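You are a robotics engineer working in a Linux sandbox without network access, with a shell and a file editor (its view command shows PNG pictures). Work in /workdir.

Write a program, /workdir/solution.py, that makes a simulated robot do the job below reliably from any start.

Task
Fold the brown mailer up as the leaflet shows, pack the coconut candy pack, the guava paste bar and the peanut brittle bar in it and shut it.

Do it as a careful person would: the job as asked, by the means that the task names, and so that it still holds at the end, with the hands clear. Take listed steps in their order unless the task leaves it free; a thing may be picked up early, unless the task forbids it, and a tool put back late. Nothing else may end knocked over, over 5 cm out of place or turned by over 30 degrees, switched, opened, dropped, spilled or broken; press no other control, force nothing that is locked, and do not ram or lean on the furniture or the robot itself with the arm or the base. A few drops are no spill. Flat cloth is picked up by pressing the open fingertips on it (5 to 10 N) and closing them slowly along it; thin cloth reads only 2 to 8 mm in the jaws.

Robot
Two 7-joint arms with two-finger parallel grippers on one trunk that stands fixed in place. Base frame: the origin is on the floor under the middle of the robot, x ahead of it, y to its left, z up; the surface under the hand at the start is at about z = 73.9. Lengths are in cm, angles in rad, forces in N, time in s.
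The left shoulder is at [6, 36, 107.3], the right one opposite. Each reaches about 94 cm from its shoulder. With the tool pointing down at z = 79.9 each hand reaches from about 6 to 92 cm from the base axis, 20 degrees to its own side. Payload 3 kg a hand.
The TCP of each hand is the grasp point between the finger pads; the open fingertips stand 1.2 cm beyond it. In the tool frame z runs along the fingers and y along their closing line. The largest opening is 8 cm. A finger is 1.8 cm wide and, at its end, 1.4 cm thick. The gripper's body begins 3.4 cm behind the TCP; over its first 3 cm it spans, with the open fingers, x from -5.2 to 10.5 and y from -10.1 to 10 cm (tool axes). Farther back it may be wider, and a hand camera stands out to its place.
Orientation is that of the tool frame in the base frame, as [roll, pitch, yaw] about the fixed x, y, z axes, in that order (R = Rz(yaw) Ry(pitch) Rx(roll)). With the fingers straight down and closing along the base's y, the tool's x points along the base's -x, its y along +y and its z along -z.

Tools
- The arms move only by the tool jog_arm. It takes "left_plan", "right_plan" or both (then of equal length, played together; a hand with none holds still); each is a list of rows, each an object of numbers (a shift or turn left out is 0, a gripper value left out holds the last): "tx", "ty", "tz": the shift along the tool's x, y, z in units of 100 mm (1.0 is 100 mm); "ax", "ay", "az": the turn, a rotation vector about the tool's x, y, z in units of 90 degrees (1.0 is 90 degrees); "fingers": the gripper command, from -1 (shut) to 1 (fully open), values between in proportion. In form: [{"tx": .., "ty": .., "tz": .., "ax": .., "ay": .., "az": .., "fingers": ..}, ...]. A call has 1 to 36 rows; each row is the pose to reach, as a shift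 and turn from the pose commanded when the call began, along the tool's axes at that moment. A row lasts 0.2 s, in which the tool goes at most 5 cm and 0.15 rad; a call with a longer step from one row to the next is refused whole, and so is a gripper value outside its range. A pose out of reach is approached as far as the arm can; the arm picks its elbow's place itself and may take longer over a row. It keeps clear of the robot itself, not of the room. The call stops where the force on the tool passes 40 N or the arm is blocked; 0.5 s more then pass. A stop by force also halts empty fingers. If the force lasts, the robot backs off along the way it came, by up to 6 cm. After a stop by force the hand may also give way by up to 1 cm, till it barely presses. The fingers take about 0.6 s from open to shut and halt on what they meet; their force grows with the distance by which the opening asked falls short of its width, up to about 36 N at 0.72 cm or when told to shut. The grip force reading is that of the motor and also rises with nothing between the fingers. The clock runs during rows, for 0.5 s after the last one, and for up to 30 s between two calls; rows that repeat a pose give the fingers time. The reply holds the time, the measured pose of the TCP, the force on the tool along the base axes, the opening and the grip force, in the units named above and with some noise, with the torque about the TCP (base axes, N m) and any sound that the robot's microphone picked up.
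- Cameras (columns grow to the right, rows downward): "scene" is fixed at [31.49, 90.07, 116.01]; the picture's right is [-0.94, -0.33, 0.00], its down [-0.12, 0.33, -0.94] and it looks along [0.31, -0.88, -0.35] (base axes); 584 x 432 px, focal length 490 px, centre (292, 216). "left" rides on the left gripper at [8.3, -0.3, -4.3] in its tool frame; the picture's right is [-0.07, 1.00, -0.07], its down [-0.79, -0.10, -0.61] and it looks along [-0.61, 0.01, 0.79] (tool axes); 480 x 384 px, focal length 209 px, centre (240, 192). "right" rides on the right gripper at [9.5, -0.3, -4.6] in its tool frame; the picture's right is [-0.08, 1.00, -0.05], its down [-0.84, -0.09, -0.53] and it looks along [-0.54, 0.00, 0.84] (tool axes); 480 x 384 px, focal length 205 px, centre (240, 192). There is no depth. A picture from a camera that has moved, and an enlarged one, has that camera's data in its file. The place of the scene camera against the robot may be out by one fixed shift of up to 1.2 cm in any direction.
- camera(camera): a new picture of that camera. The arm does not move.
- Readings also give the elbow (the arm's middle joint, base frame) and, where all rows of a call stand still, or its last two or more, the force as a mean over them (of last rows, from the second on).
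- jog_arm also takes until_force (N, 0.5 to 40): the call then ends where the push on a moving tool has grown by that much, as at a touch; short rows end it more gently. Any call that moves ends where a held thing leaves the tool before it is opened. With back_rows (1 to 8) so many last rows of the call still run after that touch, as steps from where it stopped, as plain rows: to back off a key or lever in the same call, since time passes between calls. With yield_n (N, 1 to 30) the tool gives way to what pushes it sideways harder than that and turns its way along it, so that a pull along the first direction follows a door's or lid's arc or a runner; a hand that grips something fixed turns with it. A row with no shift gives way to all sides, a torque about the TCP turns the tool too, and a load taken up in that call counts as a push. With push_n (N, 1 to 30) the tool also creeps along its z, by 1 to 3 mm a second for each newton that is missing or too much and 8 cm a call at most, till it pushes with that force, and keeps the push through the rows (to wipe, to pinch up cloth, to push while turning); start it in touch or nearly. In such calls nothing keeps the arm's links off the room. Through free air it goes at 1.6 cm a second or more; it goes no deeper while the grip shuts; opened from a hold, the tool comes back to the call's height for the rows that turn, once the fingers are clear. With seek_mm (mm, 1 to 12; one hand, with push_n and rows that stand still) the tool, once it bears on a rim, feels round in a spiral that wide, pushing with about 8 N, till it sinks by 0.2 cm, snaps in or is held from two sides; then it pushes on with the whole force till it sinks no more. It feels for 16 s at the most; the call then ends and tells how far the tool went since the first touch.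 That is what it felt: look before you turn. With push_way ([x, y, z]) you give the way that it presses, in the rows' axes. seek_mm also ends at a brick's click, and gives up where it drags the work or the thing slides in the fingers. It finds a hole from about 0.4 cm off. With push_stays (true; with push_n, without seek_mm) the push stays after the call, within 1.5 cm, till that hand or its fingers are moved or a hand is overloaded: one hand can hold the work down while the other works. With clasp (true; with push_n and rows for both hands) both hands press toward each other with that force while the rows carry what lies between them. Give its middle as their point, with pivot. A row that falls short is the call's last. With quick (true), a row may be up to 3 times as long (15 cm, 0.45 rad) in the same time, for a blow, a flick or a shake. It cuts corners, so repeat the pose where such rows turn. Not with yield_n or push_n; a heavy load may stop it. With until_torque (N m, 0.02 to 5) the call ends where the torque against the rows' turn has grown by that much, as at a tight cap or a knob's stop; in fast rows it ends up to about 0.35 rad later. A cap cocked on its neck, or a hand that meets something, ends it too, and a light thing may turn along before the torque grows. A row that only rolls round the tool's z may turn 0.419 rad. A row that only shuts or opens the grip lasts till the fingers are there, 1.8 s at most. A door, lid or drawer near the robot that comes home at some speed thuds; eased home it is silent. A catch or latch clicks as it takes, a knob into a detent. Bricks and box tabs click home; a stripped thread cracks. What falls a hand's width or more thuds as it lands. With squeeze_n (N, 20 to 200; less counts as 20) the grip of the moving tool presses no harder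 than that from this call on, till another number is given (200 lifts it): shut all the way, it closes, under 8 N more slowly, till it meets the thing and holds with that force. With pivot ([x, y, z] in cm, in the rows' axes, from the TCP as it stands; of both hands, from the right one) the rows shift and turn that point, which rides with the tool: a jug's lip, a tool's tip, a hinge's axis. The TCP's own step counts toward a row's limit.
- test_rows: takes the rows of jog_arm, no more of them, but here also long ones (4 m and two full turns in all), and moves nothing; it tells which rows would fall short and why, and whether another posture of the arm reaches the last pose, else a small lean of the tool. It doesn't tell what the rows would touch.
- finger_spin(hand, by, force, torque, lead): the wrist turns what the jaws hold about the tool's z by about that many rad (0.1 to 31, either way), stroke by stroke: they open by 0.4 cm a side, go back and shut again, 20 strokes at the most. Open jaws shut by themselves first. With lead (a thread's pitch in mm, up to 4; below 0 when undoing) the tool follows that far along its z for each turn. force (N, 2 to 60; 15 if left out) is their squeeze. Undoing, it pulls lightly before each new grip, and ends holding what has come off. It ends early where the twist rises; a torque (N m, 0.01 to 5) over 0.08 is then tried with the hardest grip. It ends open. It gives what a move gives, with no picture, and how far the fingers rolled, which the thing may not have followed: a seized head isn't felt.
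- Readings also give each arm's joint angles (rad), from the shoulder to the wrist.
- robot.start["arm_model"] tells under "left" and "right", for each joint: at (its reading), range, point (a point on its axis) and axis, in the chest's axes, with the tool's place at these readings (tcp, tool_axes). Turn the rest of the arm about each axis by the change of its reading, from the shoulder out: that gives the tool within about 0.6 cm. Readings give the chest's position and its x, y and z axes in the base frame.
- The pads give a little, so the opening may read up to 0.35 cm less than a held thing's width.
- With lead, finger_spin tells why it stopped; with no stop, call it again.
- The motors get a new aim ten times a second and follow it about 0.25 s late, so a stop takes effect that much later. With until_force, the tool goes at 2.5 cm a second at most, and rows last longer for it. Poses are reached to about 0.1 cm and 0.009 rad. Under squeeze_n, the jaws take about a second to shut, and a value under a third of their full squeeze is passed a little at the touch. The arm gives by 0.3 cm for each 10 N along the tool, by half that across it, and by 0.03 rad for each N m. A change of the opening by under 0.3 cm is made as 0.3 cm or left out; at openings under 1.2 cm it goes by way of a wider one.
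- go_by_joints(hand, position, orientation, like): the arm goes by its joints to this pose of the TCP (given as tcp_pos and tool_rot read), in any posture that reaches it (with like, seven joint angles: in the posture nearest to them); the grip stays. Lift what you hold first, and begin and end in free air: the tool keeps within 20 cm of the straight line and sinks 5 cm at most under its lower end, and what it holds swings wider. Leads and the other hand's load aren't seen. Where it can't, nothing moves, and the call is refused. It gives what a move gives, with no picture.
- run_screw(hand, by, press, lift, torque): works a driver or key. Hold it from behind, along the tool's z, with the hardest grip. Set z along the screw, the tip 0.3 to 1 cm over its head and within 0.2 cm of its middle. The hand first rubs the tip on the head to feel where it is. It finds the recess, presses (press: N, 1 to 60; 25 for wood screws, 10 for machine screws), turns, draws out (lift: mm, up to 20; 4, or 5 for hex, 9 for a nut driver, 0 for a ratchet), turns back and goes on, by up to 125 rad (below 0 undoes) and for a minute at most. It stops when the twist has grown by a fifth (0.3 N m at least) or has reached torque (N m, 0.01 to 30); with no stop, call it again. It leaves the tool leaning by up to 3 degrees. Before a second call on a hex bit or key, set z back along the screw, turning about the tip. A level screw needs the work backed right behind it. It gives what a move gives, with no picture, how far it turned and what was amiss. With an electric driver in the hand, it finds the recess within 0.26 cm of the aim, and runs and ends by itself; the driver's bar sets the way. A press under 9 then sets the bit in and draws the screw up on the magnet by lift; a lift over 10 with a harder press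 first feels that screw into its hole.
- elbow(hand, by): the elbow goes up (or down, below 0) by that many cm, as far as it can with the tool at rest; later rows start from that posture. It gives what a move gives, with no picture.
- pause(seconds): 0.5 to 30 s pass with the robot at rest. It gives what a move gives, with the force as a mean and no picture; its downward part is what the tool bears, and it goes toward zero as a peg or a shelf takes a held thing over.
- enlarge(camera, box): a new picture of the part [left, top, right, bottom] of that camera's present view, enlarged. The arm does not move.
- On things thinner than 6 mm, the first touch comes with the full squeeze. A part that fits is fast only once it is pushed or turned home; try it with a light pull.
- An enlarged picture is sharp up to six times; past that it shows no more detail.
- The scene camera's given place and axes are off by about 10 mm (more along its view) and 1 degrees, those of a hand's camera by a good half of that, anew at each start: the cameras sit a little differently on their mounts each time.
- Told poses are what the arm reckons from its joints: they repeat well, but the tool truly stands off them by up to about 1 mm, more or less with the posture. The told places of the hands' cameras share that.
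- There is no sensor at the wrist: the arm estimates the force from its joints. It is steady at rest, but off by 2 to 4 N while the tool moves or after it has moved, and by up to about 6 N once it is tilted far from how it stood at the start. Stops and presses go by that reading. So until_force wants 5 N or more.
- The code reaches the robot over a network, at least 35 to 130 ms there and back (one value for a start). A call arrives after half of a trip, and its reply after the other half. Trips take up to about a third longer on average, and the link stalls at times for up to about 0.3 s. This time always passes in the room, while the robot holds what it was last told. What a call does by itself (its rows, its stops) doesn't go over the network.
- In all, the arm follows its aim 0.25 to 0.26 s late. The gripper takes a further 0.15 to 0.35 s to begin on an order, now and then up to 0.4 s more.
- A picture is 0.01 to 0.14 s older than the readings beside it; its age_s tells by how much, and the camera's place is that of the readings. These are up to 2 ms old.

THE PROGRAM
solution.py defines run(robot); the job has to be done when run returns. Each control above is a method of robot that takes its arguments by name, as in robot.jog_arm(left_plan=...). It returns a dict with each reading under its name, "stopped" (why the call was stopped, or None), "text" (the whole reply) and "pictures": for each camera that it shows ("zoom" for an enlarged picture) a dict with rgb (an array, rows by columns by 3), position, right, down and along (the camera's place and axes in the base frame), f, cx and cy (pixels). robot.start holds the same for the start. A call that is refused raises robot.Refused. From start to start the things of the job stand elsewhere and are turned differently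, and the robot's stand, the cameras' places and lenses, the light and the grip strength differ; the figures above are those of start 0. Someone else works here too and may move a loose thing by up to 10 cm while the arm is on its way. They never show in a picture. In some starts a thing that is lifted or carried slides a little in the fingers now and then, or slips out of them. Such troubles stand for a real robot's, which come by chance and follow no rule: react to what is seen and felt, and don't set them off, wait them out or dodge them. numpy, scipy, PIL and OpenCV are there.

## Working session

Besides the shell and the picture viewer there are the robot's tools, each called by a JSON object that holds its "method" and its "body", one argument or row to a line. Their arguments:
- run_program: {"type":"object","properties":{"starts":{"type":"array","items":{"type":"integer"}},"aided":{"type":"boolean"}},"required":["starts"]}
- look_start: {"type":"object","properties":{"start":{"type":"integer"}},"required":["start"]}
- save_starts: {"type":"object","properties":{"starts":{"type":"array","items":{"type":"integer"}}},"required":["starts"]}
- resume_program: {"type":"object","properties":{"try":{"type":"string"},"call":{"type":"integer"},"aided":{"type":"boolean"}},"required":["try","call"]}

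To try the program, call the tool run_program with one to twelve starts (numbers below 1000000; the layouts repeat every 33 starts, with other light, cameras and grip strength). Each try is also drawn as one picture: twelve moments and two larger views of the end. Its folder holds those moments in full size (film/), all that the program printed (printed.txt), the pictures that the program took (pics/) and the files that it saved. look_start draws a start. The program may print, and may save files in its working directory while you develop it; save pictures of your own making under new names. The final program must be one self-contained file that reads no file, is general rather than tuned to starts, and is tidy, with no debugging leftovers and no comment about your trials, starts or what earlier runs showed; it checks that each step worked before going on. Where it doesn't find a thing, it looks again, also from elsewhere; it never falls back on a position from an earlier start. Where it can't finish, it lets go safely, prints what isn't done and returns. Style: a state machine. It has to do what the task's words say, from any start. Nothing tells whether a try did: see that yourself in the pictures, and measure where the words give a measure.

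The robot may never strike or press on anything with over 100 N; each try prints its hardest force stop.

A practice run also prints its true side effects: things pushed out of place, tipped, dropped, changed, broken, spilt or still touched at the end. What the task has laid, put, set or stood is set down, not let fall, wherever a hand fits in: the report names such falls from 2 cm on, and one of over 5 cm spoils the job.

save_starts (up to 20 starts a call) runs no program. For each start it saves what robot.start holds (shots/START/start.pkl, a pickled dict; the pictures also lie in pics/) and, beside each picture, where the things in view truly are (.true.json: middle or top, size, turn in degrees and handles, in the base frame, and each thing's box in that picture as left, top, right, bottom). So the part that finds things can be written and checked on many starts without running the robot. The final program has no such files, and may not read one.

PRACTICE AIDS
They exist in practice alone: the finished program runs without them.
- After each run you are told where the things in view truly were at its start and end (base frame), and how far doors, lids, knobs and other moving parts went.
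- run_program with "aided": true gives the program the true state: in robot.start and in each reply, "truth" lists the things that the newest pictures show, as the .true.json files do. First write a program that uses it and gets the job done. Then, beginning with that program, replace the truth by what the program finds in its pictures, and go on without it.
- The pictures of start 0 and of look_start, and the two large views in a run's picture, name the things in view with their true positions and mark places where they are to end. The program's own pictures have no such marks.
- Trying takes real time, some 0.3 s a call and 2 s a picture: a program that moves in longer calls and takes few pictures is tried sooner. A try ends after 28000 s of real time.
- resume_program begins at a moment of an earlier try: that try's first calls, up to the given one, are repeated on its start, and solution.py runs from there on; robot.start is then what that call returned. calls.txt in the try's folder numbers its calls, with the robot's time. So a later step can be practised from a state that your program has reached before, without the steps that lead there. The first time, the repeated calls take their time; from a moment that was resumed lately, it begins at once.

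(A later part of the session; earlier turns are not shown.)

```bash
cd /workdir && cat src/d_arms.py src/e_plan.py
```

```text
# ---------------------------------------------------------------- moving

TIP = 1.2
FINGER_HALF_WIDTH, FINGER_THICKNESS = 0.86, 1.33
SHOULDER = {"left": np.array([6.0, 36.0]), "right": np.array([6.0, -36.0])}
NEAR_REACH, FAR_REACH = 28.5, 80.0
HAND_OUTLINE = np.array([(11, 0, 0), (2.6, 10.2, 0), (-2.6, 10.2, 0), (-5.2, 0, 0),
                         (-2.6, -10.2, 0), (2.6, -10.2, 0)])
CAMERA_SIDE, BLIND_SIDE = (FINGER_HALF_WIDTH, 0, 0), (-FINGER_HALF_WIDTH, 0, 0)


def facing(yaw, lean=0, nod=0):
    """Fingers down, the camera to the front (yaw 0) or outward (yaw 90).

    'lean' tips the wrist outward and 'nod' tips it to the front.
    """
    return rot(X, nod) @ rot(Y, lean) @ rot(Z, yaw) @ np.column_stack([-Y, -X, -Z])


def tool_at(point, axes, spot=(0, 0, 0)):
    """The tool pose that puts 'spot' (tool axes, from between the fingertips) on a point."""
    return pose(point - axes @ (spot + TIP * Z), axes)


def mirrored(hand, tool):
    return tool if hand == "right" else np.diag([-1, 1, 1, 1]) @ tool @ np.diag([1, -1, 1, 1])


def reach_of(hand, point):
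    return np.linalg.norm(point[..., :2] - SHOULDER[hand], axis=-1)


def easy_yaw(hand, point):
    """Where the camera points when the wrist is in the middle of its range."""
    x, y = point[:2] - SHOULDER[hand]
    return np.degrees(np.arctan2(y, x)) - 135 * SIDE[hand]


def twist_of(hand, tool):
    return wrapped(np.degrees(np.arctan2(tool[1, 0], tool[0, 0])) - easy_yaw(hand, tool[:3, 3]))


class Arms:
    """Moves the tools through poses in the base frame."""

    def __init__(self, robot):
        self.robot, self.reading = robot, robot.start
        self.aim, self.held = {}, {}
        self.take_bearings(*HANDS)

    def take_bearings(self, *hands):
        """Reckons the next moves from where these tools really are."""
        self.aim.update({hand: self.measured(hand) for hand in hands})

    def measured(self, hand):
        axes = Rotation.from_euler("xyz", self.reading[f"{hand}_tool_rot"]).as_matrix()
        return pose(self.reading[f"{hand}_tcp_pos"], axes)

    def give(self, hand):
        """How far the tool is kept from going down to its aim."""
        return self.measured(hand)[2, 3] - self.aim[hand][2, 3]

    def opening(self, hand):
        return self.reading[f"{hand}_width"]

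    def wait(self, seconds):
        self.reading = self.robot.pause(seconds=seconds)

    def picture(self, hand):
        return self.robot.camera(camera=hand)["pictures"][hand]

    def row(self, hand, tool, opening):
        change = np.linalg.inv(self.aim[hand]) @ tool
        turn = Rotation.from_matrix(change[:3, :3]).as_rotvec() / (np.pi / 2)
        row = dict(zip(("tx", "ty", "tz", "ax", "ay", "az"), map(float, [*change[:3, 3] / 10, *turn])))
        if opening is not None:
            row["fingers"] = float(np.clip(opening / 4 - 1, -1, 1))
        return row

    def move(self, ways, jaws=None, step=3.0, turn=0.14, **options):
        """Leads each hand through its poses. 'jaws' and 'step' hold for all poses or are given for each."""
        count = max(map(len, ways.values()))
        ways = {hand: [self.aim[hand], *way] + [way[-1]] * (count - len(way)) for hand, way in ways.items()}
        rows, halts = [], 0
        for i in range(count):
            gaps = [distance(way[i], way[i + 1]) for way in ways.values()]
            opening, stride = (value[i] if np.ndim(value) else value for value in (jaws, step))
            parts = max(1, int(np.ceil(np.max(np.divide(gaps, [stride, turn])) - 1e-6)))
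            rows += [({hand: blend(way[i], way[i + 1], (j + 1) / parts) for hand, way in ways.items()}, opening)
                     for j in range(parts)]
        while rows:
            batch = rows[:36]
            plans = {f"{hand}_plan": [self.row(hand, tools[hand], opening) for tools, opening in batch]
                     for hand in ways}
            self.reading = self.robot.jog_arm(**plans, **options)
            stop = self.reading["stopped"] or next((key for key in self.reading if "out of reach" in key), None)
            if stop:
                halts += 1
                if not self.get_over(stop, ways) or halts > 3:
                    raise Trouble(stop)
                rows = rows[int(stop.split("row ")[1].split()[0]) - 1:]
            else:
                self.aim.update(batch[-1][0])
                rows = rows[len(batch):]

    def get_over(self, stop, moving):
        """Takes stock after a call was stopped, and tells whether the move may go on."""
        hand = next((hand for hand in HANDS if f"({hand} hand)" in stop), None)
        self.take_bearings(*moving)
        if hand and "left the tool" in stop:
            still_pinched = self.held.get(hand) not in SWEETS and self.pinches(hand)
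            return still_pinched or not self.held.pop(hand, None)
        if "passed its limit" in stop:
            for resting in set(HANDS) - set(moving):
                wanted = self.aim[resting]
                self.take_bearings(resting)
                if resting == hand and distance(wanted, self.aim[hand])[0] < 1.5:
                    self.go(hand, wanted, step=0.2)
                    return True
        return False

    def pinches(self, hand):
        """Whether the shut jaws have one sheet of card between them."""
        return 0.12 < self.opening(hand) < 0.5

    def go(self, hand, way, jaws=None, **options):
        self.move({hand: [way] if isinstance(way, np.ndarray) else way}, jaws, **options)

    def approach(self, hand, way, jaws=None, **options):
        """Goes briskly, but slowly on the last leg, where the fingers come near the work."""
        self.go(hand, way, jaws, step=[3.0] * (len(way) - 1) + [0.6], **options)

    def lift(self, hand, by, **options):
        self.go(hand, raised(self.aim[hand], by), **options)

    def touch_down(self, hand):
        """Lowers the tool till something bears it, and leaves it there without a push."""
        self.take_bearings(hand)
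        for _ in range(8):
            self.lift(hand, -0.3, step=0.15)
            if self.give(hand) > 0.15:
                self.lift(hand, self.give(hand))
                return
        raise Trouble(f"the {hand} hand does not meet the table")

    def set_jaws(self, hand, *openings, **options):
        self.go(hand, [self.aim[hand]] * len(openings), openings, **options)

    def route(self, hand, goal):
        """A way to a far pose that keeps off the shoulder and within the wrist's range."""
        start, way = self.aim[hand], []
        twists = twist_of(hand, start), twist_of(hand, goal)
        for share in (0.25, 0.5, 0.75):
            point = start[:3, 3] + share * (goal[:3, 3] - start[:3, 3])
            stretch = max(1, NEAR_REACH / reach_of(hand, point))
            point[:2] = SHOULDER[hand] + stretch * (point[:2] - SHOULDER[hand])
            way.append(pose(point, facing(90 + easy_yaw(hand, point) + np.interp(share, [0, 1], twists))))
        return way + [goal]


# ---------------------------------------------------------------- planning

WALL = 7.45
FRONT_CREASE, BACK_CREASE = -5.65, 5.65
GRIP_X = 7.5
OVERHANG = 2.9
BLANK_RIM = at_height(np.concatenate([panel.slab.rim[::3] for panel in PANELS.values()]), 0)


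def zone(half):
    return Slab(half + [(-x, y) for x, y in half[::-1]], spacing=2)


LOW_ZONE = zone([(15, -13), (27, -6), (29, 3), (29, 14), (16, 23), (8, 31)])
HIGH_ZONE = zone([(45, -8), (45, 18), (25, 23), (12, 25), (8, 32)])


class Table:
    """The table's near edge, its outline and the room between the tall things on it."""

    def __init__(self, views, mailer, sweets):
        self.z = mailer["z"]
        self.slope, self.offset = find_table_edge(views, self.z)
        things = [mailer_shape(mailer), *map(sweet_shape, sweets.values())]
        flat = bare_table(views, self.z) | (Grid.away_from(Grid.drawn(footprint(sum(things, [])))) < 1.5)
        flat &= self.depth(Grid.POINTS) > 0
        flat = cv2.morphologyEx(flat.astype(np.uint8), cv2.MORPH_CLOSE, np.ones((5, 5))) > 0
        self.inside = Grid.away_from(~flat)
        tall = ~flat & (self.depth(Grid.POINTS) > 22)
        self.room = Grid.away_from(tall) - Grid.away_from(~tall)

    def depth(self, points):
        """How far points lie behind the near edge."""
        return (points[..., 0] - self.slope * points[..., 1] - self.offset) / np.hypot(1, self.slope)

    def crowding(self, points, wanted):
        return max(0, wanted - Grid.least(self.room, points))

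    def work_place(self):
        """Where both arms have room to fold the mailer."""
        def cost(place):
            frame = frame_of(place)
            feet = self.depth(apply(frame, [(-10, -6, 0), (10, -6, 0), (-24, 2, 0), (24, 2, 0)]))
            strain = sum(max(0, reach_of(hand, apply(frame, [2 * sign, 25, 0])) - 76)
                         + max(0, 28 - reach_of(hand, apply(frame, [15 * sign, -8, 0]))) for hand, sign in SIDE.items())
            return (0.5 * abs(place["x"] - 44) + 0.3 * abs(place["y"] + 2) + 0.3 * abs(place["yaw"] + 90)
                    + 10 * strain + 15 * max(0, 1.5 - feet.min())
                    + 6 * self.crowding(apply(frame, at_height(HIGH_ZONE.rim, 0)), 2))

        return min(({"x": x, "y": y, "z": self.z, "yaw": yaw} for x in range(38, 54)
                    for y in range(-24, 13, 2) for yaw in range(-102, -77, 4)), key=cost)

    def edge_place(self, work):
        """Where the front wall juts over the edge so that a finger gets under it, and whose finger."""
        options = []
        for hand, y, yaw in itertools.product(HANDS, range(-26, 27, 2), range(-106, -73, 4)):
            point = np.array([self.slope * y + self.offset, y, self.z])
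            frame = pose(point, rot(Z, yaw)) @ pose([-GRIP_X * SIDE[hand], WALL - FRONT_CREASE - OVERHANG, 0])
            feet = self.depth(apply(frame, [(-10, -6, 0), (10, -6, 0)]))
            cost = (0.3 * np.hypot(frame[0, 3] - work["x"], frame[1, 3] - work["y"]) + 0.2 * abs(yaw - work["yaw"])
                    + 4 * max(0, 2.5 - feet.min()) + 4 * max(0, 37 - reach_of(hand, point))
                    + 6 * self.crowding(apply(frame, BLANK_RIM), 2.5))
            options.append((cost, hand, {"x": frame[0, 3], "y": frame[1, 3], "z": self.z, "yaw": yaw}))
        return min(options, key=lambda option: option[0])[1:]

    def slide_path(self, start, goal):
        """Places of the blank from start to goal that keep it on the table and off other things."""
        def cost(path):
            frames = [frame_of(place) for place in path]
            rims = [apply(frame, BLANK_RIM) for frame in frames]
            return (len(path) + 5 * sum(self.crowding(rim, 2.5) ** 2 for rim in rims)
                    + 0.1 * sum(max(0, -4 - self.depth(rim).min()) for rim in rims)
                    + 5 * sum(max(0, 8 - self.depth(apply(frame, 4.4 * Y))) for frame in frames))

        paths = [places_between(start, goal)]
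        middle = places_between(start, goal, 2)[1]
        for x, y in itertools.product(range(-12, 13, 6), range(-18, 19, 6)):
            via = {"x": middle["x"] + x, "y": middle["y"] + y}
            for stops in ([{**middle, **via}], [{**start, **via}, {**goal, **via}]):
                stops = [start, *stops, goal]
                paths.append([start] + [p for a, b in zip(stops, stops[1:]) for p in places_between(a, b)[1:]])
        return min(paths, key=cost)

    def stroke(self, path):
        """The pair of inner corners by which two fingertips take the blank farthest along a path.

        Gives the number of places reached and, for each hand, its corner and its yaw.
        """
        frames, options = [frame_of(place) for place in path], []
        for corner in itertools.product((-1, 1), repeat=2):
            grips, scores = {}, []
            for hand in HANDS:
                choices = [(np.multiply(corner, SIDE[hand]), yaw) for yaw in (0, 90, 180, 270)]
                ratings = [self.rate_grip(hand, frames, *choice) for choice in choices]
                scores.append(max(ratings))
                grips[hand] = choices[ratings.index(max(ratings))]
            options.append((min(count for count, _ in scores), sum(ease for _, ease in scores), grips))
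        count, _, grips = max(options, key=lambda option: option[:2])
        return count, grips

    def rate_grip(self, hand, frames, corner, yaw):
        strains = []
        for frame in frames:
            tool = frame @ corner_tool(corner, yaw, 0, 0)
            crossed = SIDE[hand] * (tool[1, 3] - frame[1, 3])
            twist, crowding = abs(twist_of(hand, tool)), self.crowding(apply(tool, HAND_OUTLINE), 4)
            if not NEAR_REACH < reach_of(hand, tool[:3, 3]) < FAR_REACH or crossed > -2 or twist > 145 or crowding > 4:
                break
            strains.append(twist / 30 + crowding + crossed / 4)
        return len(strains), -max(strains, default=0)

    def sweet_grip(self, hand, sweet, others, shift=0.0):
        """The frame in which to take a sweet (x toward the camera), and the room for the fingers."""
        away = Grid.away_from(Grid.drawn(footprint(sum(map(sweet_shape, others), []))))
        options = []
        for flip in (0, 180):
            frame = frame_of(sweet) @ pose([0, 0, 0], rot(Z, flip)) @ pose([shift, 0, 0])
            tool = frame @ tool_at([0, 0, 0], facing(90))
            fingers = min(1.0, Grid.least(away, apply(frame, at_height(rectangle(-1, 1, -5.7, 5.7), 0))))
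            twist = abs(twist_of(hand, tool))
            cost = twist / 90 + 50 * (twist > 150) + self.crowding(apply(tool, HAND_OUTLINE), 3) - 3 * fingers
            options.append((cost, frame, fingers))
        return min(options, key=lambda option: option[0])[1:]

    def parking_place(self, hand, sweet, others, needed):
        """The nearest free spot for a sweet outside the room that is needed."""
        away = Grid.away_from(Grid.drawn(footprint(sum(map(sweet_shape, others), []))))
        reach = reach_of(hand, Grid.POINTS)
        margins = [Grid.away_from(needed) - 8, self.inside - 7, away - 10, (self.room - 13) / 2,
                   reach - NEAR_REACH - 6, FAR_REACH - 8 - reach]
        way = np.linalg.norm(Grid.POINTS - [sweet["x"], sweet["y"]], axis=-1)
        score = np.minimum(np.min(margins, 0), 0) - 0.02 * way
        return Grid.POINTS[np.unravel_index(score.argmax(), score.shape)]


def places_between(a, b, count=None):
    change = {"x": b["x"] - a["x"], "y": b["y"] - a["y"], "yaw": wrapped(b["yaw"] - a["yaw"])}
    count = count or 1 + int(np.hypot(np.hypot(change["x"], change["y"]) / 2, change["yaw"] / 5))
    return [{**a, **{key: a[key] + change[key] * i / count for key in change}} for i in range(count + 1)]


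def corner_tool(corner, yaw, gap, z):
    """Shut fingertips in the flat blank's inner corner between an ear and a side wall."""
    half = (FINGER_HALF_WIDTH, FINGER_THICKNESS) if yaw % 180 else (FINGER_THICKNESS, FINGER_HALF_WIDTH)
    return tool_at([*corner * (np.add([14.75, 5.8], half) + 0.15 + gap), z], facing(yaw))


def room_needed(path, work):
    """The part of the table that the blank and the hands pass over."""
    places = path + places_between(path[-1], work)
    swept = [corners for place in places for corners in footprint(mailer_shape(place))]
    hands = apply(frame_of(work), at_height(LOW_ZONE.corners, 0))[:, :2]
    return Grid.drawn(swept + [hands])
```

```bash
cd /workdir && sed -n 1,420p src/f_job.py
```

```text
# ---------------------------------------------------------------- the job

LID_LENGTH = 10.97
POSE_DOUBT = {"x": 0.5, "y": 0.5, "yaw": 2}
STATIONS = ((22, 60, 108, facing(180, nod=15)), (18, 48, 106, facing(90)), (31, 42, 119, facing(0, nod=-22)))
OUTER_STATIONS = ((38, 52, 116, facing(0, nod=-10)), (50, 40, 118, facing(0, nod=-22)))
PARTS = ("back wall", "left ears", "right ears", "left wall", "right wall", *SWEETS,
         "left wing", "right wing", "lid")
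TRIES = 4


def lid_frame(lid):
    """On the lid's crease of the formed tray, with z along the lid."""
    return pose([0, BACK_CREASE, 7.65], rot(X, lid))


def tuck_frame(lid, tuck):
    return lid_frame(lid) @ pose([0, 0, LID_LENGTH], rot(X, tuck))


class Job:
    """Each state is a method that does one step, checks it and returns the next state.

    A state whose check fails raises Trouble. The hands then get clear and the step is tried again.
    """

    def __init__(self, robot):
        self.robot, self.arms = robot, Arms(robot)
        self.tones, self.mounts, self.survey_views = {}, {}, []
        self.mailer, self.sweets, self.table = None, {}, None
        self.work = self.edge = self.path = None
        self.first = self.holder = self.hold = None
        self.pending = self.last_look = self.last_grip = None
        self.done, self.failures = set(), Counter()

    def run(self):
        state = self.survey
        while state:
            try:
                state = state()
            except (Trouble, self.robot.Refused) as trouble:
                print(f"{state.__name__}: {trouble}")
                state = self.after_failure(state)
        undone = [part for part in PARTS if part not in self.done]
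        print(f"Not done: {', '.join(undone)}." if undone else "The mailer is packed and shut.")

    def after_failure(self, state):
        if state == self.give_up:
            return None
        self.failures[state.__name__] += 1
        if self.failures[state.__name__] >= TRIES:
            return self.give_up
        if state in (self.survey, self.feel_table, self.plan_slide):
            self.pending = self.survey
        elif state in (self.park_sweet, self.slide_blank, self.lift_front):
            self.pending = self.plan_slide
        elif state not in (self.recover, self.take_front):
            self.pending = state
        return self.recover

    def finish(self, part):
        self.done.add(part)
        self.failures.clear()

    # -- poses

    def at(self, hand, point, axes, spot=(0, 0, 0), on=np.eye(4)):
        """A tool pose in the mailer's frame, or in a frame 'on' it."""
        return frame_of(self.mailer) @ mirrored(hand, on @ tool_at(point, axes, spot))

    def overhead(self, hand, aside, ahead, z, axes):
        return pose([0, 0, 0], rot(Z, -90)) @ mirrored(hand, tool_at([aside, ahead, z], axes))

    def ready(self, hand):
        """Beside and above the mailer, with the camera on it."""
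        return self.at(hand, [18, -3, 21], facing(60))

    def aside(self, hand):
        return self.at(hand, [28, -3, 24], facing(60))

    def on_front(self, hand, angle, length=4.6):
        """Round the front wall, 'length' from its crease, when it stands at that angle."""
        c, s = cos_sin(angle)
        return self.at(hand, [GRIP_X, FRONT_CREASE - length * c, CARD / 2 + length * s], facing(90, nod=90 - angle))

    def under_front(self, hand, angle, nod, opening, depth=2.4, gap=0.0):
        """With the outer finger's pad against the front wall's free edge."""
        c, s = cos_sin(angle)
        return self.at(hand, [GRIP_X, FRONT_CREASE - WALL * c - gap, WALL * s], facing(90, nod=nod),
                       (0, opening / 2, -depth))

    def on_rim(self, hand, above=0):
        """Where a hand holds the upright front wall, leaning out of the other's way."""
        return self.at(hand, [6.8, FRONT_CREASE, 5.1], facing(90, 15), (0, 0, above))

    def swung(self, tool, crease, angle):
        """A tool pose turned about the front or the back crease of the base."""
        frame = frame_of(self.mailer)
        return frame @ hinge(crease * Y + CARD / 2 * Z, X, angle) @ np.linalg.inv(frame) @ tool

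    def side_of(self, sweet):
        return "left" if sweet["y"] > self.mailer["y"] else "right"

    # -- looking

    def view(self, hand):
        self.arms.take_bearings(hand)
        return View(self.arms.picture(hand), hand, self.tones[hand]).corrected(self.mounts[hand])

    def rise(self):
        """Both empty hands straight up, over everything on the table."""
        self.arms.move({hand: [raised(tool, max(0, 106 - tool[2, 3]))] for hand, tool in self.arms.aim.items()},
                       step=4.5)

    def go_overhead(self, station, hands=HANDS):
        self.arms.move({hand: self.arms.route(hand, self.overhead(hand, *station)) for hand in hands}, 8, step=4.5)

    def track(self, views, *folds):
        """Brings the mailer's place and the angles of the named creases up to date."""
        doubt = {**POSE_DOUBT, **{fold: 5 for fold in folds}}
        mailer = dict(self.mailer)
        for _ in range(3):
            for fold in folds:
                mailer = folded(mailer, fold, fold_angle(views[0], mailer, fold))
            fit = fit_outline(mailer_shape, mailer, doubt, views)
            if fit.matched > 25 and fit.share > 0.4:
                self.mailer = fit.state
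                return
            mailer = search_mailer(views, {**self.mailer, **{key: mailer[key] for key in POSE_DOUBT}})
        raise Trouble("the mailer is not to be seen where it was")

    def look(self, hand, *folds):
        """Looks at the mailer from the hand's ready pose, unless nothing has moved since it last did."""
        reading, view = self.last_look or (None, None)
        if reading is not self.arms.reading or view.hand != hand:
            self.arms.go(hand, self.ready(hand), 8)
            view = self.view(hand)
            self.last_look = self.arms.reading, view
        self.track([view], *folds)
        return view

    def expect(self, fold, low, high):
        if not low <= self.mailer[fold] <= high:
            raise Trouble(f"the {fold} stands at {self.mailer[fold]:.0f} degrees")

    # -- holding

    def pinch(self, hand, what):
        """Shuts the jaws gently on a single sheet of card."""
        self.arms.set_jaws(hand, *np.linspace(self.arms.opening(hand), 1.3, 7)[1:])
        self.arms.set_jaws(hand, 0)
        if not self.arms.pinches(hand):
            raise Trouble(f"the {hand} hand has missed the {what}")
        self.arms.held[hand] = what

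    def let_go(self, hand, opening):
        self.arms.held.pop(hand, None)
        if self.holder == hand:
            self.holder = None
        self.arms.set_jaws(hand, opening, squeeze_n=200)

    def withdraw(self, hand):
        """Empties the hand and draws it back along its fingers, then up."""
        if self.arms.held.get(hand) in SWEETS and self.arms.opening(hand) > 2:
            height = self.table.z + 16 - self.arms.aim[hand][2, 3]
            self.arms.lift(hand, height, step=1)
            self.arms.approach(hand, self.arms.route(hand, raised(self.last_grip, 14)) + [self.last_grip])
        self.let_go(hand, np.clip(self.arms.opening(hand) + 1.5, 3, 8))
        back, clear = self.arms.aim[hand] @ pose(-6 * Z), self.mailer["z"] + 22
        if self.arms.aim[hand][2, 3] < clear + 4:
            self.arms.go(hand, [back, raised(back, max(0, clear - back[2, 3]))], step=[0.8, 1.5])

    def press_flat(self, hand, point, axes, opening, depth=0.3):
        """Holds a flat panel down on the table."""
        self.arms.go(hand, [self.at(hand, [*point, z], axes, CAMERA_SIDE) for z in (4, 1.2, -depth)], opening,
                     step=[3, 0.7, 0.25])

    def stand_front_up(self, hand):
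        self.arms.go(hand, [self.on_front(hand, angle, 5) for angle in (67, 78, 90)])
        self.mailer["front"] = 90
        self.holder, self.hold = hand, self.arms.aim[hand]

    def set_down(self):
        self.arms.touch_down(self.holder)
        self.hold = self.arms.aim[self.holder]

    def draw_to(self, place, *beside):
        """Draws the mailer over the table by its front wall; a hand 'beside' it goes along."""
        back = np.linalg.inv(frame_of(self.mailer))
        places = places_between(self.mailer, place)[1:]
        self.arms.move({hand: [frame_of(each) @ back @ self.arms.aim[hand] for each in places]
                        for hand in (self.holder, *beside)}, step=1)
        self.mailer, self.hold = places[-1], self.arms.aim[self.holder]

    def pinch_rim(self, hand):
        self.arms.approach(hand, [self.at(hand, [16, -7, 15], facing(75)), self.on_rim(hand, 4), self.on_rim(hand)], 3)
        self.pinch(hand, "front wall")
        self.holder, self.hold = hand, self.arms.aim[hand]

    def free(self, hand):
        """Frees this hand by giving the front wall to the other."""
        if self.holder == hand:
            self.look(OTHER[hand])
            self.pinch_rim(OTHER[hand])
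            self.let_go(hand, 3)
            self.arms.go(hand, [self.on_rim(hand, 5), self.at(hand, [18, -7, 15], facing(75))], step=[1.5, 3])
        if not self.arms.pinches(self.holder):
            raise Trouble("the front wall is no longer held")

    def hand_for(self, part):
        """The hand on a side where that part is still to do, made free to work."""
        hand = self.holder if f"{OTHER[self.holder]} {part}" in self.done else OTHER[self.holder]
        self.free(hand)
        return hand

    def locate(self, hand, name):
        """Looks for a sweet from where the hand is, then from farther off. Tells how far it has moved."""
        expected = self.sweets[name]
        seen = find_sweets([self.view(hand)], self.mailer, [name], expected)
        for station in (STATIONS[-1], *OUTER_STATIONS, STATIONS[1]):
            if seen:
                break
            self.arms.lift(hand, max(0, 106 - self.arms.aim[hand][2, 3]))
            self.go_overhead(station, [hand])
            seen = find_sweets([self.view(hand)], self.mailer, [name])
        if not seen:
            raise Trouble(f"the {name} is not to be seen")
        self.sweets.update(seen)
        return np.hypot(seen[name]["x"] - expected["x"], seen[name]["y"] - expected["y"])

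    def grip_frame(self, hand, name, shift=0.0):
        others = [state for other, state in self.sweets.items() if other != name]
        return self.table.sweet_grip(hand, self.sweets[name], others, shift)

    def pick(self, hand, name, shift=0.0, lean=0):
        """Takes a sweet by its long sides and lifts it clear of the others."""
        def above(z, lean=0):
            return self.grip_frame(hand, name, shift)[0] @ tool_at([0, 0, z], facing(90, lean))

        for _ in range(TRIES):
            self.arms.go(hand, self.arms.route(hand, above(24)), 8, step=4.5)
            if self.locate(hand, name) > 4:
                continue
            self.make_room(above(0))
            self.arms.go(hand, above(11))
            if self.locate(hand, name) < 1.2:
                break
        else:
            raise Trouble(f"the {name} does not keep its place")
        width, grip = self.sweets[name]["width"], above(0.5, lean)
        self.arms.go(hand, raised(grip, 3), min(8, width + 2.4), step=1.5)
        self.arms.go(hand, grip, step=0.5, until_force=12)
        if name == COCONUT:
            self.arms.set_jaws(hand, *np.linspace(width, width - 2.1, 4))
        else:
            self.arms.set_jaws(hand, 0, squeeze_n=20)
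        if self.arms.opening(hand) < 2.5:
            raise Trouble(f"the {name} is not between the fingers")
        self.arms.held[hand], self.last_grip = name, grip
        self.arms.lift(hand, 3.5, step=1)

    def make_room(self, tool):
        """Draws the held mailer aside if a hand at that pose would meet it."""
        if self.holder is None:
            return
        hand = Grid.away_from(Grid.drawn([apply(tool, HAND_OUTLINE)[:, :2]]))
        for shift in range(0, 19, 3):
            place = {**self.mailer, "y": self.mailer["y"] - shift * SIDE[self.holder]}
            if hand[Grid.drawn(footprint(mailer_shape(place)))].min() > 0.5:
                break
        if shift:
            self.draw_to(place)

    def release(self, hand, name):
        self.let_go(hand, min(self.sweets[name]["width"] + 0.7, 6.2))

    # -- states: after a failure

    def recover(self):
        """Gets the working hand clear, and the holding hand back to its place."""
        self.last_look = None
        if self.mailer is None:
            return self.pending
        if self.holder and not self.arms.pinches(self.holder):
            self.holder = None
        for hand in HANDS:
            if hand != self.holder:
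                self.withdraw(hand)
        if self.pending in (self.survey, self.plan_slide):
            return self.pending
        self.arms.move({hand: self.arms.route(hand, self.aside(hand)) for hand in HANDS if hand != self.holder})
        if self.pending in (self.lower_lid, self.tuck_in):
            return self.pending
        if self.holder is None:
            return self.take_front
        self.arms.go(self.holder, [raised(self.hold, 0.3), self.hold], step=[0.6, 0.15])
        return self.pending

    def give_up(self):
        """Lets go of everything, with the mailer standing on the table."""
        if self.holder:
            self.withdraw(OTHER[self.holder])
            self.arms.go(self.holder, self.hold, step=0.4)
        for hand in HANDS if self.mailer else ():
            self.withdraw(hand)
        return None

    # -- states: getting ready

    def survey(self):
        """Finds the blank, and by its known outline how the hand cameras really sit."""
        self.rise()
        pictures = []
        for station in STATIONS + (OUTER_STATIONS if self.failures else ()):
            self.go_overhead(station)
            pictures += [(self.arms.picture(hand), hand) for hand in HANDS]
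        views = [View(*picture) for picture in pictures]
        self.mailer = find_blank(views, 74.0)
        self.tones = {hand: card_tone([v for v in views if v.hand == hand], self.mailer) for hand in HANDS}
        self.survey_views = [View(picture, hand, self.tones[hand]) for picture, hand in pictures]
        self.calibrate({"z": 1.5})
        return self.feel_table

    def calibrate(self, also):
        mounts = {(hand, i): doubt for hand in HANDS for i, doubt in enumerate(MOUNT_DOUBT)}
        fit = fit_outline(mailer_shape, self.mailer, {"x": 3, "y": 3, "yaw": 5, **mounts, **also},
                          self.survey_views, (16, 12, 8, 5, 3, 3))
        if fit.share < 0.6:
            raise Trouble("the pictures do not agree on where the mailer lies")
        self.mounts = {hand: mount_of(fit.state, hand) for hand in HANDS}
        self.mailer = {key: fit.state[key] for key in PIVOT}
        views = [view.corrected(self.mounts[view.hand]) for view in self.survey_views]
        self.sweets = find_sweets(views, self.mailer, SWEETS)
        if len(self.sweets) < len(SWEETS):
            raise Trouble("not all the sweets are to be seen")
        self.table = Table(views, self.mailer, self.sweets)

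    def feel_table(self):
        """Measures the table's height with the fingertips of both hands."""
        things = [mailer_shape(self.mailer), *map(sweet_shape, self.sweets.values())]
        bare = ((Grid.away_from(Grid.drawn(footprint(sum(things, [])))) > 4)
                & (self.table.inside > 4) & (self.table.room > 13))
        heights = []
        for hand in HANDS:
            spots = Grid.POINTS[bare & (reach_of(hand, Grid.POINTS) > 33) & (Grid.POINTS[..., 1] * SIDE[hand] < 0)]
            spot = spots[np.linalg.norm(spots - [46, -18 * SIDE[hand]], axis=1).argmin()]
            touch = tool_at([*spot, self.mailer["z"]], facing(90 + easy_yaw(hand, spot)))
            self.arms.approach(hand, self.arms.route(hand, raised(touch, 28)) + [raised(touch, 4), raised(touch, 0.9)], 0)
            self.arms.touch_down(hand)
            heights.append(self.arms.aim[hand][2, 3] - TIP + 0.01)
            self.arms.lift(hand, 30, step=4.5)
        if np.ptp(heights) > 0.22:
            raise Trouble("the hands do not agree on the table's height")
        self.mailer["z"] = np.mean(heights)
        self.calibrate({})
        self.work = self.table.work_place()
        self.first, self.edge = self.table.edge_place(self.work)
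        return self.plan_slide

    def plan_slide(self):
        """Looks at the table afresh and decides what to move next."""
        self.rise()
        self.go_overhead(STATIONS[-1])
        views = [self.view(hand) for hand in HANDS]
        self.mailer = find_blank(views, self.table.z)
        self.track(views)
        self.sweets.update(find_sweets(views, self.mailer, SWEETS))
        self.path = self.table.slide_path(self.mailer, self.edge)
        return self.park_sweet if self.in_the_way() else self.slide_blank

    def in_the_way(self):
        away = Grid.away_from(room_needed(self.path, self.work))
        return [name for name, sweet in self.sweets.items()
                if away[Grid.drawn(footprint(sweet_shape(sweet)))].min() < 1]

    def park_sweet(self):
        """Sets a sweet down out of the mailer's way, or first one that hems it in."""
        blocking = self.in_the_way()
        name = max(SWEETS, key=lambda name: (self.grip_frame(self.side_of(self.sweets[name]), name)[1] > 0.4,
                                             name in blocking))
        hand, others = self.side_of(self.sweets[name]), [self.sweets[other] for other in SWEETS if other != name]
        spot = self.table.parking_place(hand, self.sweets[name], others, room_needed(self.path, self.work))
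        self.pick(hand, name)
        yaw = easy_yaw(hand, spot) + np.clip(twist_of(hand, self.last_grip), -90, 90)
        place = tool_at([*spot, self.table.z + 0.55], facing(90 + yaw))
        self.arms.go(hand, self.arms.route(hand, raised(place, 3.5)), step=2)
        self.arms.go(hand, place, step=0.5)
        self.release(hand, name)
        self.arms.lift(hand, 6)
        self.sweets[name].update(x=spot[0], y=spot[1], yaw=yaw)
        return self.plan_slide

    def slide_blank(self):
        """Slides the blank toward the table's edge with a fingertip in two of its inner corners."""
        count, grips = self.table.stroke(self.path)
        if count < 2:
            raise Trouble("the hands have no room to slide the mailer")

        def tools(places, gap, *heights):
            return {hand: [frame_of(place) @ corner_tool(*grips[hand], gap, z) for place in places for z in heights]
                    for hand in HANDS}

        above = tools([self.mailer], 0.5, 29, 9)
        self.arms.move({hand: self.arms.route(hand, high) + [low] for hand, (high, low) in above.items()}, 0, step=4.5)
        self.track([self.view(hand) for hand in HANDS])
        if len(places_between(self.mailer, self.path[0])) > 2:
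            raise Trouble("the mailer has been moved")
        self.arms.move(tools([self.mailer], 0.5, 2.5), step=1.5)
        self.arms.move(tools([self.mailer], 0.5, 0.08), step=0.4, until_force=12)
        self.arms.move(tools([self.mailer] + self.path[1:count], 0, 0.08), step=1.2)
        self.mailer = dict(self.path[count - 1])
        self.arms.move(tools([self.mailer], 0.4, 0.1, 6))
        return self.lift_front if count == len(self.path) else self.plan_slide

    # -- states: the tray

    def lift_front(self):
        """Lifts the jutting front wall from below and stands it up."""
        hand, other = self.first, OTHER[self.first]
        self.rise()
```

```bash
cd /workdir && sed -n 420,803p src/f_job.py
```

```text
        self.rise()
        self.go_overhead(STATIONS[1])
        self.track([self.view(each) for each in HANDS])
        opening, press = 6.5, facing(90, 15)
        jut = -self.table.depth(apply(frame_of(self.mailer), [GRIP_X * SIDE[hand], FRONT_CREASE - WALL, 0]))
        if jut < OVERHANG - 0.9 or len(places_between(self.mailer, self.edge)) > 2:
            raise Trouble("the mailer does not lie at the table's edge")
        start = self.under_front(hand, 0, 16, opening, 2.0, gap=1.2)
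        self.arms.move({hand: self.arms.route(hand, raised(start, 6)),
                        other: self.arms.route(other, self.at(other, [4, 4, 8], press))}, opening, step=4.5)
        self.press_flat(other, [4, 4], press, 7)
        self.arms.go(hand, [start] + [self.under_front(hand, angle, nod, opening, depth) for angle, nod, depth in (
            (0, 16, 2.0), (6, 22, 2.0), (12, 27, 2.1), (24, 33, 2.4))] + [self.on_front(hand, 55)], step=0.8)
        self.pinch(hand, "front wall")
        self.arms.go(other, [raised(self.arms.aim[other], 3), self.at(other, [10, 4, 10], press)])
        self.stand_front_up(hand)
        return self.draw_to_work

    def draw_to_work(self):
        """Brings the mailer to where both arms have room for it."""
        other = OTHER[self.holder]
        self.draw_to(self.work, other)
        self.set_down()
        self.look(other, "front")
        self.expect("front", 75, 105)
        return self.fold_back

    def fold_back(self):
        """Holds the lid down and swings the base over it, which creases the back wall."""
        hand, other = self.holder, OTHER[self.holder]
        self.look(other, "back")
        if self.mailer["back"] > 25:
            return self.crease_back
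        grip = np.linalg.inv(frame_of(self.mailer)) @ self.hold
        self.arms.go(other, self.at(other, [10, 14, 6], facing(135)), 4)
        self.press_flat(other, [5, 20], facing(180, nod=-15), 4, depth=0.5)

        def carried(angle, radius=11.4):
            c, s = cos_sin(angle)
            return frame_of(self.mailer) @ pose([0, 11.3 - radius * c, radius * s]) @ grip

        self.arms.go(hand, [carried(angle) for angle in (*range(10, 131, 10), 135)])
        self.arms.wait(5)
        self.mailer["back"] = 60
        self.arms.go(hand, [carried(angle) for angle in range(120, 79, -10)])
        self.arms.go(other, [raised(self.arms.aim[other], 4), self.at(other, [19, 16, 12], facing(150)),
                             self.at(other, [30, 12, 20], facing(120)), self.at(other, [32, 3, 24], facing(90))])
        self.arms.go(hand, [carried(angle) for angle in (70, 58, 46, 34, 22, 13, 7, 4, 2, 1)] + [self.hold])
        self.look(other, "back")
        self.expect("back", 25, 100)
        return self.crease_back

    def crease_back(self):
        """Bends the back wall far over the base, so that it springs back to upright."""
        hand, other = self.holder, OTHER[self.holder]
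        self.look(other, "back")
        self.arms.go(other, self.at(other, [22, 0, 14], facing(90, 15)), 6)
        self.press_flat(other, [22, 0], facing(90, 15), 6)
        self.arms.go(hand, [self.swung(self.hold, FRONT_CREASE, angle) for angle in (12, 23, 35)])
        self.let_go(hand, 4)
        self.mailer["front"] = 48
        self.arms.go(hand, [self.on_front(hand, 55, 8.5), self.at(hand, [20, -6, 18], facing(90))])

        def behind(angle, length=6.7):
            c, s = cos_sin(angle)
            point = [2, BACK_CREASE + length * c + CARD / 2 * s, CARD / 2 + length * s - CARD / 2 * c]
            return self.at(hand, point, facing(180, nod=-np.interp(angle, [125, 145], [12, 0])), BLIND_SIDE)

        over, rest = [(105, 22.5), (118, 22), (129, 21), (130, 15), (130, 8)], min(self.mailer["back"], 75)
        self.arms.go(hand, [self.at(hand, [21, 10, 28], facing(140)), behind(rest, 29.5),
                            behind(rest - 5, 27), behind(rest - 4, 23)], 0)
        self.arms.go(hand, [behind(*place) for place in [(75, 22.5), (90, 22.5), *over, (130, 6.7)]], step=1.2)
        self.arms.go(hand, [behind(angle) for angle in range(139, 164, 6)], step=0.15)
        self.arms.wait(5 + 5 * self.failures["crease_back"])
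        self.mailer.update({"back": 93, "left back ear": -37, "right back ear": -37})
        self.arms.go(hand, [behind(150), behind(135)] + [behind(*place) for place in [*over[::-1], (85, 23)]], step=1.5)
        self.arms.go(hand, [behind(85, 29), self.at(hand, [20, 3, 29], facing(120))])
        self.look(hand, "back", "front")
        self.expect("back", 85, 110)
        self.finish("back wall")
        self.first, self.pending = hand, self.fold_ears
        return self.take_front

    def take_front(self):
        """Takes hold of the front wall where it has sprung back to."""
        hand, other = self.first, OTHER[self.first]
        self.look(hand, "back", "front", "lid")
        if self.mailer["front"] > 75:
            self.pinch_rim(hand)
            return self.pending
        start = self.under_front(hand, 30, 30, 5.4, gap=1)
        self.arms.approach(hand, [self.at(hand, [14, -9, 16], facing(90)), raised(start, 5), start], 5.4)
        self.arms.go(hand, self.on_front(hand, 55), step=1)
        self.pinch(hand, "front wall")
        self.arms.go(other, [raised(self.arms.aim[other], 3), self.at(other, [24, -4, 14], facing(60))], 4)
        self.stand_front_up(hand)
        self.set_down()
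        return self.pending

    def fold_ears(self):
        """Folds the two ears of one side square to their walls."""
        hand = self.hand_for("ears")
        front, back = f"{hand} front ear", f"{hand} back ear"
        self.look(hand, "back", front, back)
        for ear, fold in ((front, self.fold_front_ear), (back, self.fold_back_ear)):
            if self.mailer[ear] < 77:
                fold(hand, 5 + 5 * self.failures["fold_ears"])
                self.mailer[ear] = 87
        self.look(hand, "back", front, back)
        self.expect(front, 77, 125)
        self.expect(back, 77, 125)
        self.finish(f"{hand} ears")
        return self.fold_wall if f"{OTHER[hand]} ears" in self.done else self.fold_ears

    def fold_front_ear(self, hand, seconds):
        """Sweeps the ear round with the shut fingers, far enough to spring back square."""
        def beside(angle, z=5.1, gap=0.0):
            c, s = cos_sin(angle)
            across, along = np.abs(cos_sin(angle + 25))
            gap += CARD / 2 + FINGER_HALF_WIDTH * across + FINGER_THICKNESS * along
            return self.at(hand, [9.49 + 3.3 * c + gap * s, FRONT_CREASE + 3.3 * s - gap * c, z], facing(-25))

        self.arms.approach(hand, [beside(0, 9, 1.2), beside(0, gap=1.2)], 0)
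        self.arms.go(hand, [beside(angle) for angle in range(0, 151, 10)])
        self.arms.wait(seconds)
        self.arms.go(hand, [beside(angle) for angle in range(135, 59, -15)] + [beside(60, 12)])

    def fold_back_ear(self, hand, seconds):
        """Pushes the ear in from the side and squeezes it against the back wall."""
        opening, axes = 4.6, facing(-90, 75, 15)

        def pushing(angle, length, z):
            c, s = cos_sin(angle)
            point = [9.69 + length * c + CARD / 2 * s, BACK_CREASE - length * s + CARD / 2 * c, z]
            return self.at(hand, point, axes, (0, -opening / 2 - 1.4 * (angle <= 90), 0))

        def astride(x, width):
            return self.at(hand, [x, 6.15, 5.6], axes, (0, width / 2, 0))

        self.arms.go(hand, [self.at(hand, [24, 0, 14], facing(-25)), self.at(hand, [24, 5, 10], facing(-60, 35)),
                            self.at(hand, [20, 14, 7], axes), self.at(hand, [16, 14, 5], axes)], opening)
        self.arms.go(hand, [pushing(*place) for place in ((-60, 5.3, 4), (-42, 4.3, 4), (-20, 4, 4), (0, 3.8, 4),
                                                          (25, 4.4, 4), (45, 4.6, 4.2))], step=1.2)
        self.arms.go(hand, [pushing(*place) for place in ((60, 4.5, 4.6), (75, 4.3, 5.0), (90, 4.1, 5.2), (105, 2.6, 5.4),
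                                                          (120, 2.6, 5.4), (135, 2.7, 5.3))]
                     + [astride(6.7, opening)], step=0.6)
        for width in (3.4, 2.2):
            self.arms.go(hand, astride(6.7, width), width, step=0.2)
        self.arms.wait(seconds)
        self.arms.go(hand, astride(6.7, 3.4), 3.4, step=0.2)
        self.arms.go(hand, [astride(9, 3.4), astride(16, 3.4), self.at(hand, [22, 2, 8], axes),
                            self.at(hand, [24, -3, 15], facing(-25))], step=[0.8, 1.5, 2, 3])

    def fold_wall(self):
        """Rolls one side wall over its ears and locks it in the base."""
        hand = self.hand_for("wall")
        wall = f"{hand} wall"
        self.look(hand, "back", wall)
        if self.mailer[wall] < 20:
            self.raise_wall(hand)
        self.roll_wall(hand)
        self.seat_wall(hand)
        self.mailer = {**folded(self.mailer, wall, 90), f"{hand} front ear": 90, f"{hand} back ear": 90}
        self.look(hand, "back", wall)
        self.expect(wall, 80, 100)
        self.mailer = {**folded(self.mailer, wall, 90), "front": 90}
        self.finish(wall)
        return self.tip_lid_back if f"{OTHER[hand]} wall" in self.done else self.fold_wall

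    def raise_wall(self, hand):
        """Tips the mailer so that a fingertip gets under the side wall, and leads the wall up and over."""
        def tipped(angle):
            return self.swung(raised(self.hold, 0.2), BACK_CREASE, -angle)

        def under(x, z):
            return self.at(hand, [x, -3.6, z], facing(-90, 45), CAMERA_SIDE)

        def over(x, z, lean):
            return self.at(hand, [x, -1, z], facing(0, lean), (0, FINGER_THICKNESS, 0))

        self.arms.approach(hand, [self.at(hand, [24, -3, 15], facing(-25)), under(27, 9), under(27, 4), under(27, 1.8)], 0)
        self.arms.go(self.holder, [tipped(angle) for angle in (5, 12, 19, 26)], step=1)
        self.arms.go(hand, under(23.5, 1.8), step=1)
        self.arms.move({self.holder: [tipped(angle) for angle in (19, 12, 5, 2)] + [self.hold],
                        hand: [under(23.3, 3.2), under(23.1, 3.7), under(22.9, 4.2), under(22.8, 4.5)]},
                       step=[1, 1, 1, 1, 0.15])
        self.arms.go(hand, [under(21, 7.5), under(18.8, 9.8)] + [over(*place) for place in (
            (18, 10, 50), (14, 10.4, 50), (9.8, 10.6, 45), (7.2, 10.2, 25), (5.2, 8.8, 5))], step=1)

    def roll_wall(self, hand):
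        """Squeezes the inner wall down against the outer one and rocks its tabs toward their slots."""
        def astride(x, width, z, lean=0):
            return self.at(hand, [x, -1, z], facing(0, lean), (0, -width / 2, 0))

        for width in (2, 4, 5.6):
            self.arms.go(hand, astride(5.6 + width, width, 8.6), width)
        self.arms.go(hand, [astride(10.8, 5.6, 7), astride(10.3, 5.6, 5), astride(10.3, 5.6, 3.8)], step=0.6)
        for width in (4, 2.8, 2, 1.4):
            self.arms.go(hand, astride(10, max(width, 1.9), 3.8, -3), width)
        self.arms.set_jaws(hand, 0)
        self.arms.go(hand, [astride(9.97, 1.0, 3.8, lean) for lean in (12, -4, 0)], turn=0.03)
        thickness = self.arms.opening(hand)
        self.arms.set_jaws(hand, 3)
        if not 0.7 < thickness < 1.2:
            raise Trouble(f"the {hand} side wall did not close round its ears")

    def seat_wall(self, hand):
        """Presses the wall's top home with the palm."""
        self.arms.go(hand, [self.at(hand, [9.5, -1, z], facing(0)) for z in (3.8, 2.3)], step=0.15)
        self.arms.wait(1)
        self.arms.go(hand, [self.at(hand, [9.5, -1, 10], facing(0)), self.at(hand, [13, -4, 15], facing(10))])

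    # -- states: packing and shutting

    def tip_lid_back(self):
        """Bends the lid back out of the way by its tuck flap, creasing the flap as well."""
        hand = OTHER[self.holder]
        self.look(hand, "back", "lid")
        start = max(0, self.mailer["lid"] / -88)

        def on_tuck(share, length=5):
            return self.at(hand, [4, 0, length], facing(90), on=tuck_frame(-88 * share, 108 * share))

        self.arms.approach(hand, [self.at(hand, [14, -3, 29], facing(70)), on_tuck(start, 9), on_tuck(start)])
        self.pinch(hand, "tuck flap")
        self.arms.go(hand, [on_tuck(share, 5.1) for share in np.linspace(start, 1, 13)], step=1)
        self.arms.wait(4)
        self.arms.go(hand, [on_tuck(share, 5.1) for share in (0.85, 0.7, 0.56)], step=1.5)
        self.let_go(hand, 5)
        self.arms.go(hand, on_tuck(0.56, 11))
        self.mailer.update(back=90, lid=-50, tuck=60)
        self.look(hand, "lid")
        self.expect("lid", -80, -38)
        return self.pack_sweet

    def pack_sweet(self):
        """Lays the next sweet in the tray."""
        name = next(name for name in SWEETS if name not in self.done)
        hand = self.side_of(self.sweets[name])
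        self.free(hand)
        if not in_tray(self.look(hand, "lid"), self.mailer, name):
            self.lay_in(hand, name)
            if not in_tray(self.look(hand, "lid"), self.mailer, name, True):
                raise Trouble(f"the {name} is not in the tray")
        self.finish(name)
        del self.sweets[name]
        if len(places_between(self.mailer, self.work)) > 2:
            self.draw_to(self.work, hand)
        return self.pack_sweet if self.sweets else self.fold_wing

    def lay_in(self, hand, name):
        """The palm meets the rim early, so the lower sweets go in aslant, with one end down."""
        shift, lean, depth = {COCONUT: (1.8, 12, 3.4), GUAVA: (1.5, 4, 3.4), PEANUT: (1.5, 0, 4.3)}[name]
        self.pick(hand, name, shift, lean)

        def over(x, y, z, lean=0):
            return self.at(hand, [x, y, z], facing(90, lean))

        x, y, _ = mirrored(hand, np.linalg.inv(frame_of(self.mailer)) @ self.last_grip)[:3, 3]
        if x < 27 and y > 10:
            self.arms.go(hand, pose((27 - x) * SIDE[hand] * frame_of(self.mailer)[:3, 0]) @ self.arms.aim[hand], step=2)
        self.arms.go(hand, self.arms.route(hand, over(27, 0, 4.5, lean))
                     + [over(21, -2, 12), over(10, -2, 12), over(2.3, 0, 11)], step=2)
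        self.arms.go(hand, over(2.3, 0, depth), step=0.5)
        self.release(hand, name)
        self.arms.go(hand, [over(2.3, 0, 9), over(6, -2, 17)], step=[1, 3])

    def fold_wing(self):
        """Swings a wing in by a pinch, then squeezes it against the lid."""
        hand = self.hand_for("wing")
        wing = f"{hand} wing"
        self.look(hand, "lid", wing)
        opening, axes, lid, rest = 5, facing(90, 68), lid_frame(self.mailer["lid"]), self.mailer[wing]

        def pinching(angle, length=4.6):
            return self.at(hand, [length, 0, 6.2], facing(90, 55), on=lid @ pose(8.7 * X, rot(Z, -angle)))

        def pushing(angle, length):
            c, s = cos_sin(angle)
            point = [9 + length * c + CARD / 2 * s, -length * s + CARD / 2 * c, 6.4]
            return self.at(hand, point, axes, (0, opening / 2 + 1.4 * (angle <= 90), 0), lid)

        def astride(x, width):
            return self.at(hand, [x, 0.4, 6.4], axes, (0, -width / 2, 0), lid)

        self.arms.go(hand, self.at(hand, [22, -1, 17], facing(60)), opening)
        if rest < 45:
            self.arms.approach(hand, [pinching(rest, 9), pinching(rest)])
            self.pinch(hand, "wing")
            self.arms.go(hand, [pinching(angle) for angle in np.linspace(rest, 105, 8)])
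            self.arms.wait(3)
            self.arms.go(hand, [pinching(angle) for angle in (90, 75, 60)])
            self.let_go(hand, opening)
        self.arms.go(hand, [pinching(60, 8.5), pushing(50, 11), pushing(35, 9), pushing(35, 5.5)])
        self.arms.go(hand, [pushing(*place) for place in ((50, 5.5), (70, 5.4), (90, 5.1), (105, 3.5), (120, 3.4),
                                                          (135, 3.5))] + [astride(5.6, opening)], step=0.7)
        for width in (3.6, 2.4, 1.3):
            self.arms.go(hand, astride(5.6, width), width, step=0.2)
        self.arms.wait(5 + 5 * self.failures["fold_wing"])
        self.arms.go(hand, astride(5.6, 3.4), 3.4, step=0.2)
        self.arms.go(hand, [astride(9, 3.4), astride(16, 3.4), self.at(hand, [22, -3, 17], facing(60))],
                     step=[0.8, 2.5, 3])
        self.mailer[wing] = 97
        self.look(hand, "lid", wing)
        self.expect(wing, 86, 130)
        self.finish(wing)
        return self.lower_lid if f"{OTHER[hand]} wing" in self.done else self.fold_wing

    def lower_lid(self):
        """Bends the lid forward till it stays over the tray with its wings inside.

        The fingers slide down the lid as they push, which keeps the loose mailer on its base.
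        """
        if self.holder:
            self.first = self.holder
            self.let_go(self.first, 3)
            self.arms.go(self.first, [self.on_rim(self.first, 5), self.aside(self.first)], step=[1.5, 3])
        hand = OTHER[self.first]
        self.look(hand, "lid")

        def behind(lid, nod, length=9.0):
            length, back = (11.1, 11.1 - length) if lid <= nod else (length, 0)
            return self.at(hand, apply(lid_frame(lid), [0, CARD / 2, length]), facing(180, nod=nod),
                           (-FINGER_HALF_WIDTH, 0, -back))

        self.arms.go(hand, [self.at(hand, [20, 8, 23], facing(120)), self.at(hand, [12, 16, 24], facing(170, nod=-15)),
                            self.at(hand, [0, 17, 22], facing(180, nod=-20)),
                            pose(2 * frame_of(self.mailer)[:3, 1]) @ behind(-50, -20, 9.8)], 6)
        self.arms.go(hand, [behind(*place) for place in (
            (-35, -20, 9.6), (-20, -20, 9.3), (-5, -20, 8.9), (15, -15, 8.4), (35, -10, 7.9), (55, -5, 7.5), (70, 0, 7.3),
            (79, 0, 7.3))], step=0.7)
        self.arms.wait(4)
        self.arms.go(hand, [behind(60, 0, 7.3), behind(30, 0, 7.3), self.at(hand, [2, 9, 16], facing(180, nod=-20))])
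        self.mailer.update(lid=43, tuck=60)
        self.look(self.first, "lid", "tuck")
        self.expect("lid", 30, 75)
        return self.tuck_in

    def tuck_in(self):
        """Astride the lid's front crease, squeezes the flap under and leads it down behind the front wall.

        The other hand's fingers stand behind the back wall, so that the squeeze cannot push the mailer off.
        """
        hand, other, span = self.first, OTHER[self.first], 4.3
        self.look(hand, "lid", "tuck")

        def backing(gap, z):
            return self.at(other, [0, BACK_CREASE + CARD / 2 + gap, z], facing(180, nod=-25), BLIND_SIDE)

        def on_lid(lid):
            return apply(lid_frame(lid), [1, CARD / 2, LID_LENGTH - span])

        def astride(lid, tuck, above=0):
            on_tuck = apply(tuck_frame(lid, tuck), [1, CARD / 2, span])
            across = on_lid(lid) - on_tuck
            axes = facing(90, nod=np.degrees(np.arctan2(across[2], across[1])))
            return self.at(hand, on_tuck + across / 2, axes, (0, 0, above)), np.linalg.norm(across)

        if distance(self.arms.aim[other], backing(3, 16))[0] > 8:
            self.arms.go(other, [self.at(other, [22, 12, 24], facing(130)), backing(6, 22)])
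        self.arms.go(other, [backing(2.5, 10), backing(1, 5), backing(-0.3, 5)], 7, step=[3, 1, 0.25])
        self.look(hand, "lid", "tuck")
        rest = min(self.mailer["lid"], 58)
        self.arms.approach(hand, [self.at(hand, [6, -4, 24], facing(75)), astride(rest, 62, 4)[0],
                                  astride(rest, 62)[0]], 7.9)
        for lid, tuck in ((rest, 75), ((rest + 42) / 2, 88), (42, 100), (42, 109), (43, 115)):
            self.arms.go(hand, *astride(lid, tuck), step=0.3)
        self.arms.go(hand, [astride(*place)[0] for place in ((47, 115), (53, 115), (57, 114), (61, 113))], step=0.3)
        for lid, nod, width in ((63, 22, 5.8), (68, 15, 6.6), (78, 10, 6.6), (86, 8, 6.6), (91, 8, 6.6)):
            self.arms.go(hand, self.at(hand, on_lid(lid), facing(90, nod=nod), (0, -width / 2, 0)), width, step=0.3)
            if lid == 63:
                self.arms.go(other, [backing(4, 7), backing(9, 14), self.at(other, [24, 14, 22], facing(140))])
        self.arms.wait(6)
        self.arms.lift(hand, 10)
        self.mailer.update(lid=90, tuck=90)
        self.look(hand, "lid")
        self.expect("lid", 82, 100)
        self.finish("lid")
        self.rise()
        return None


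def run(robot):
    Job(robot).run()
```

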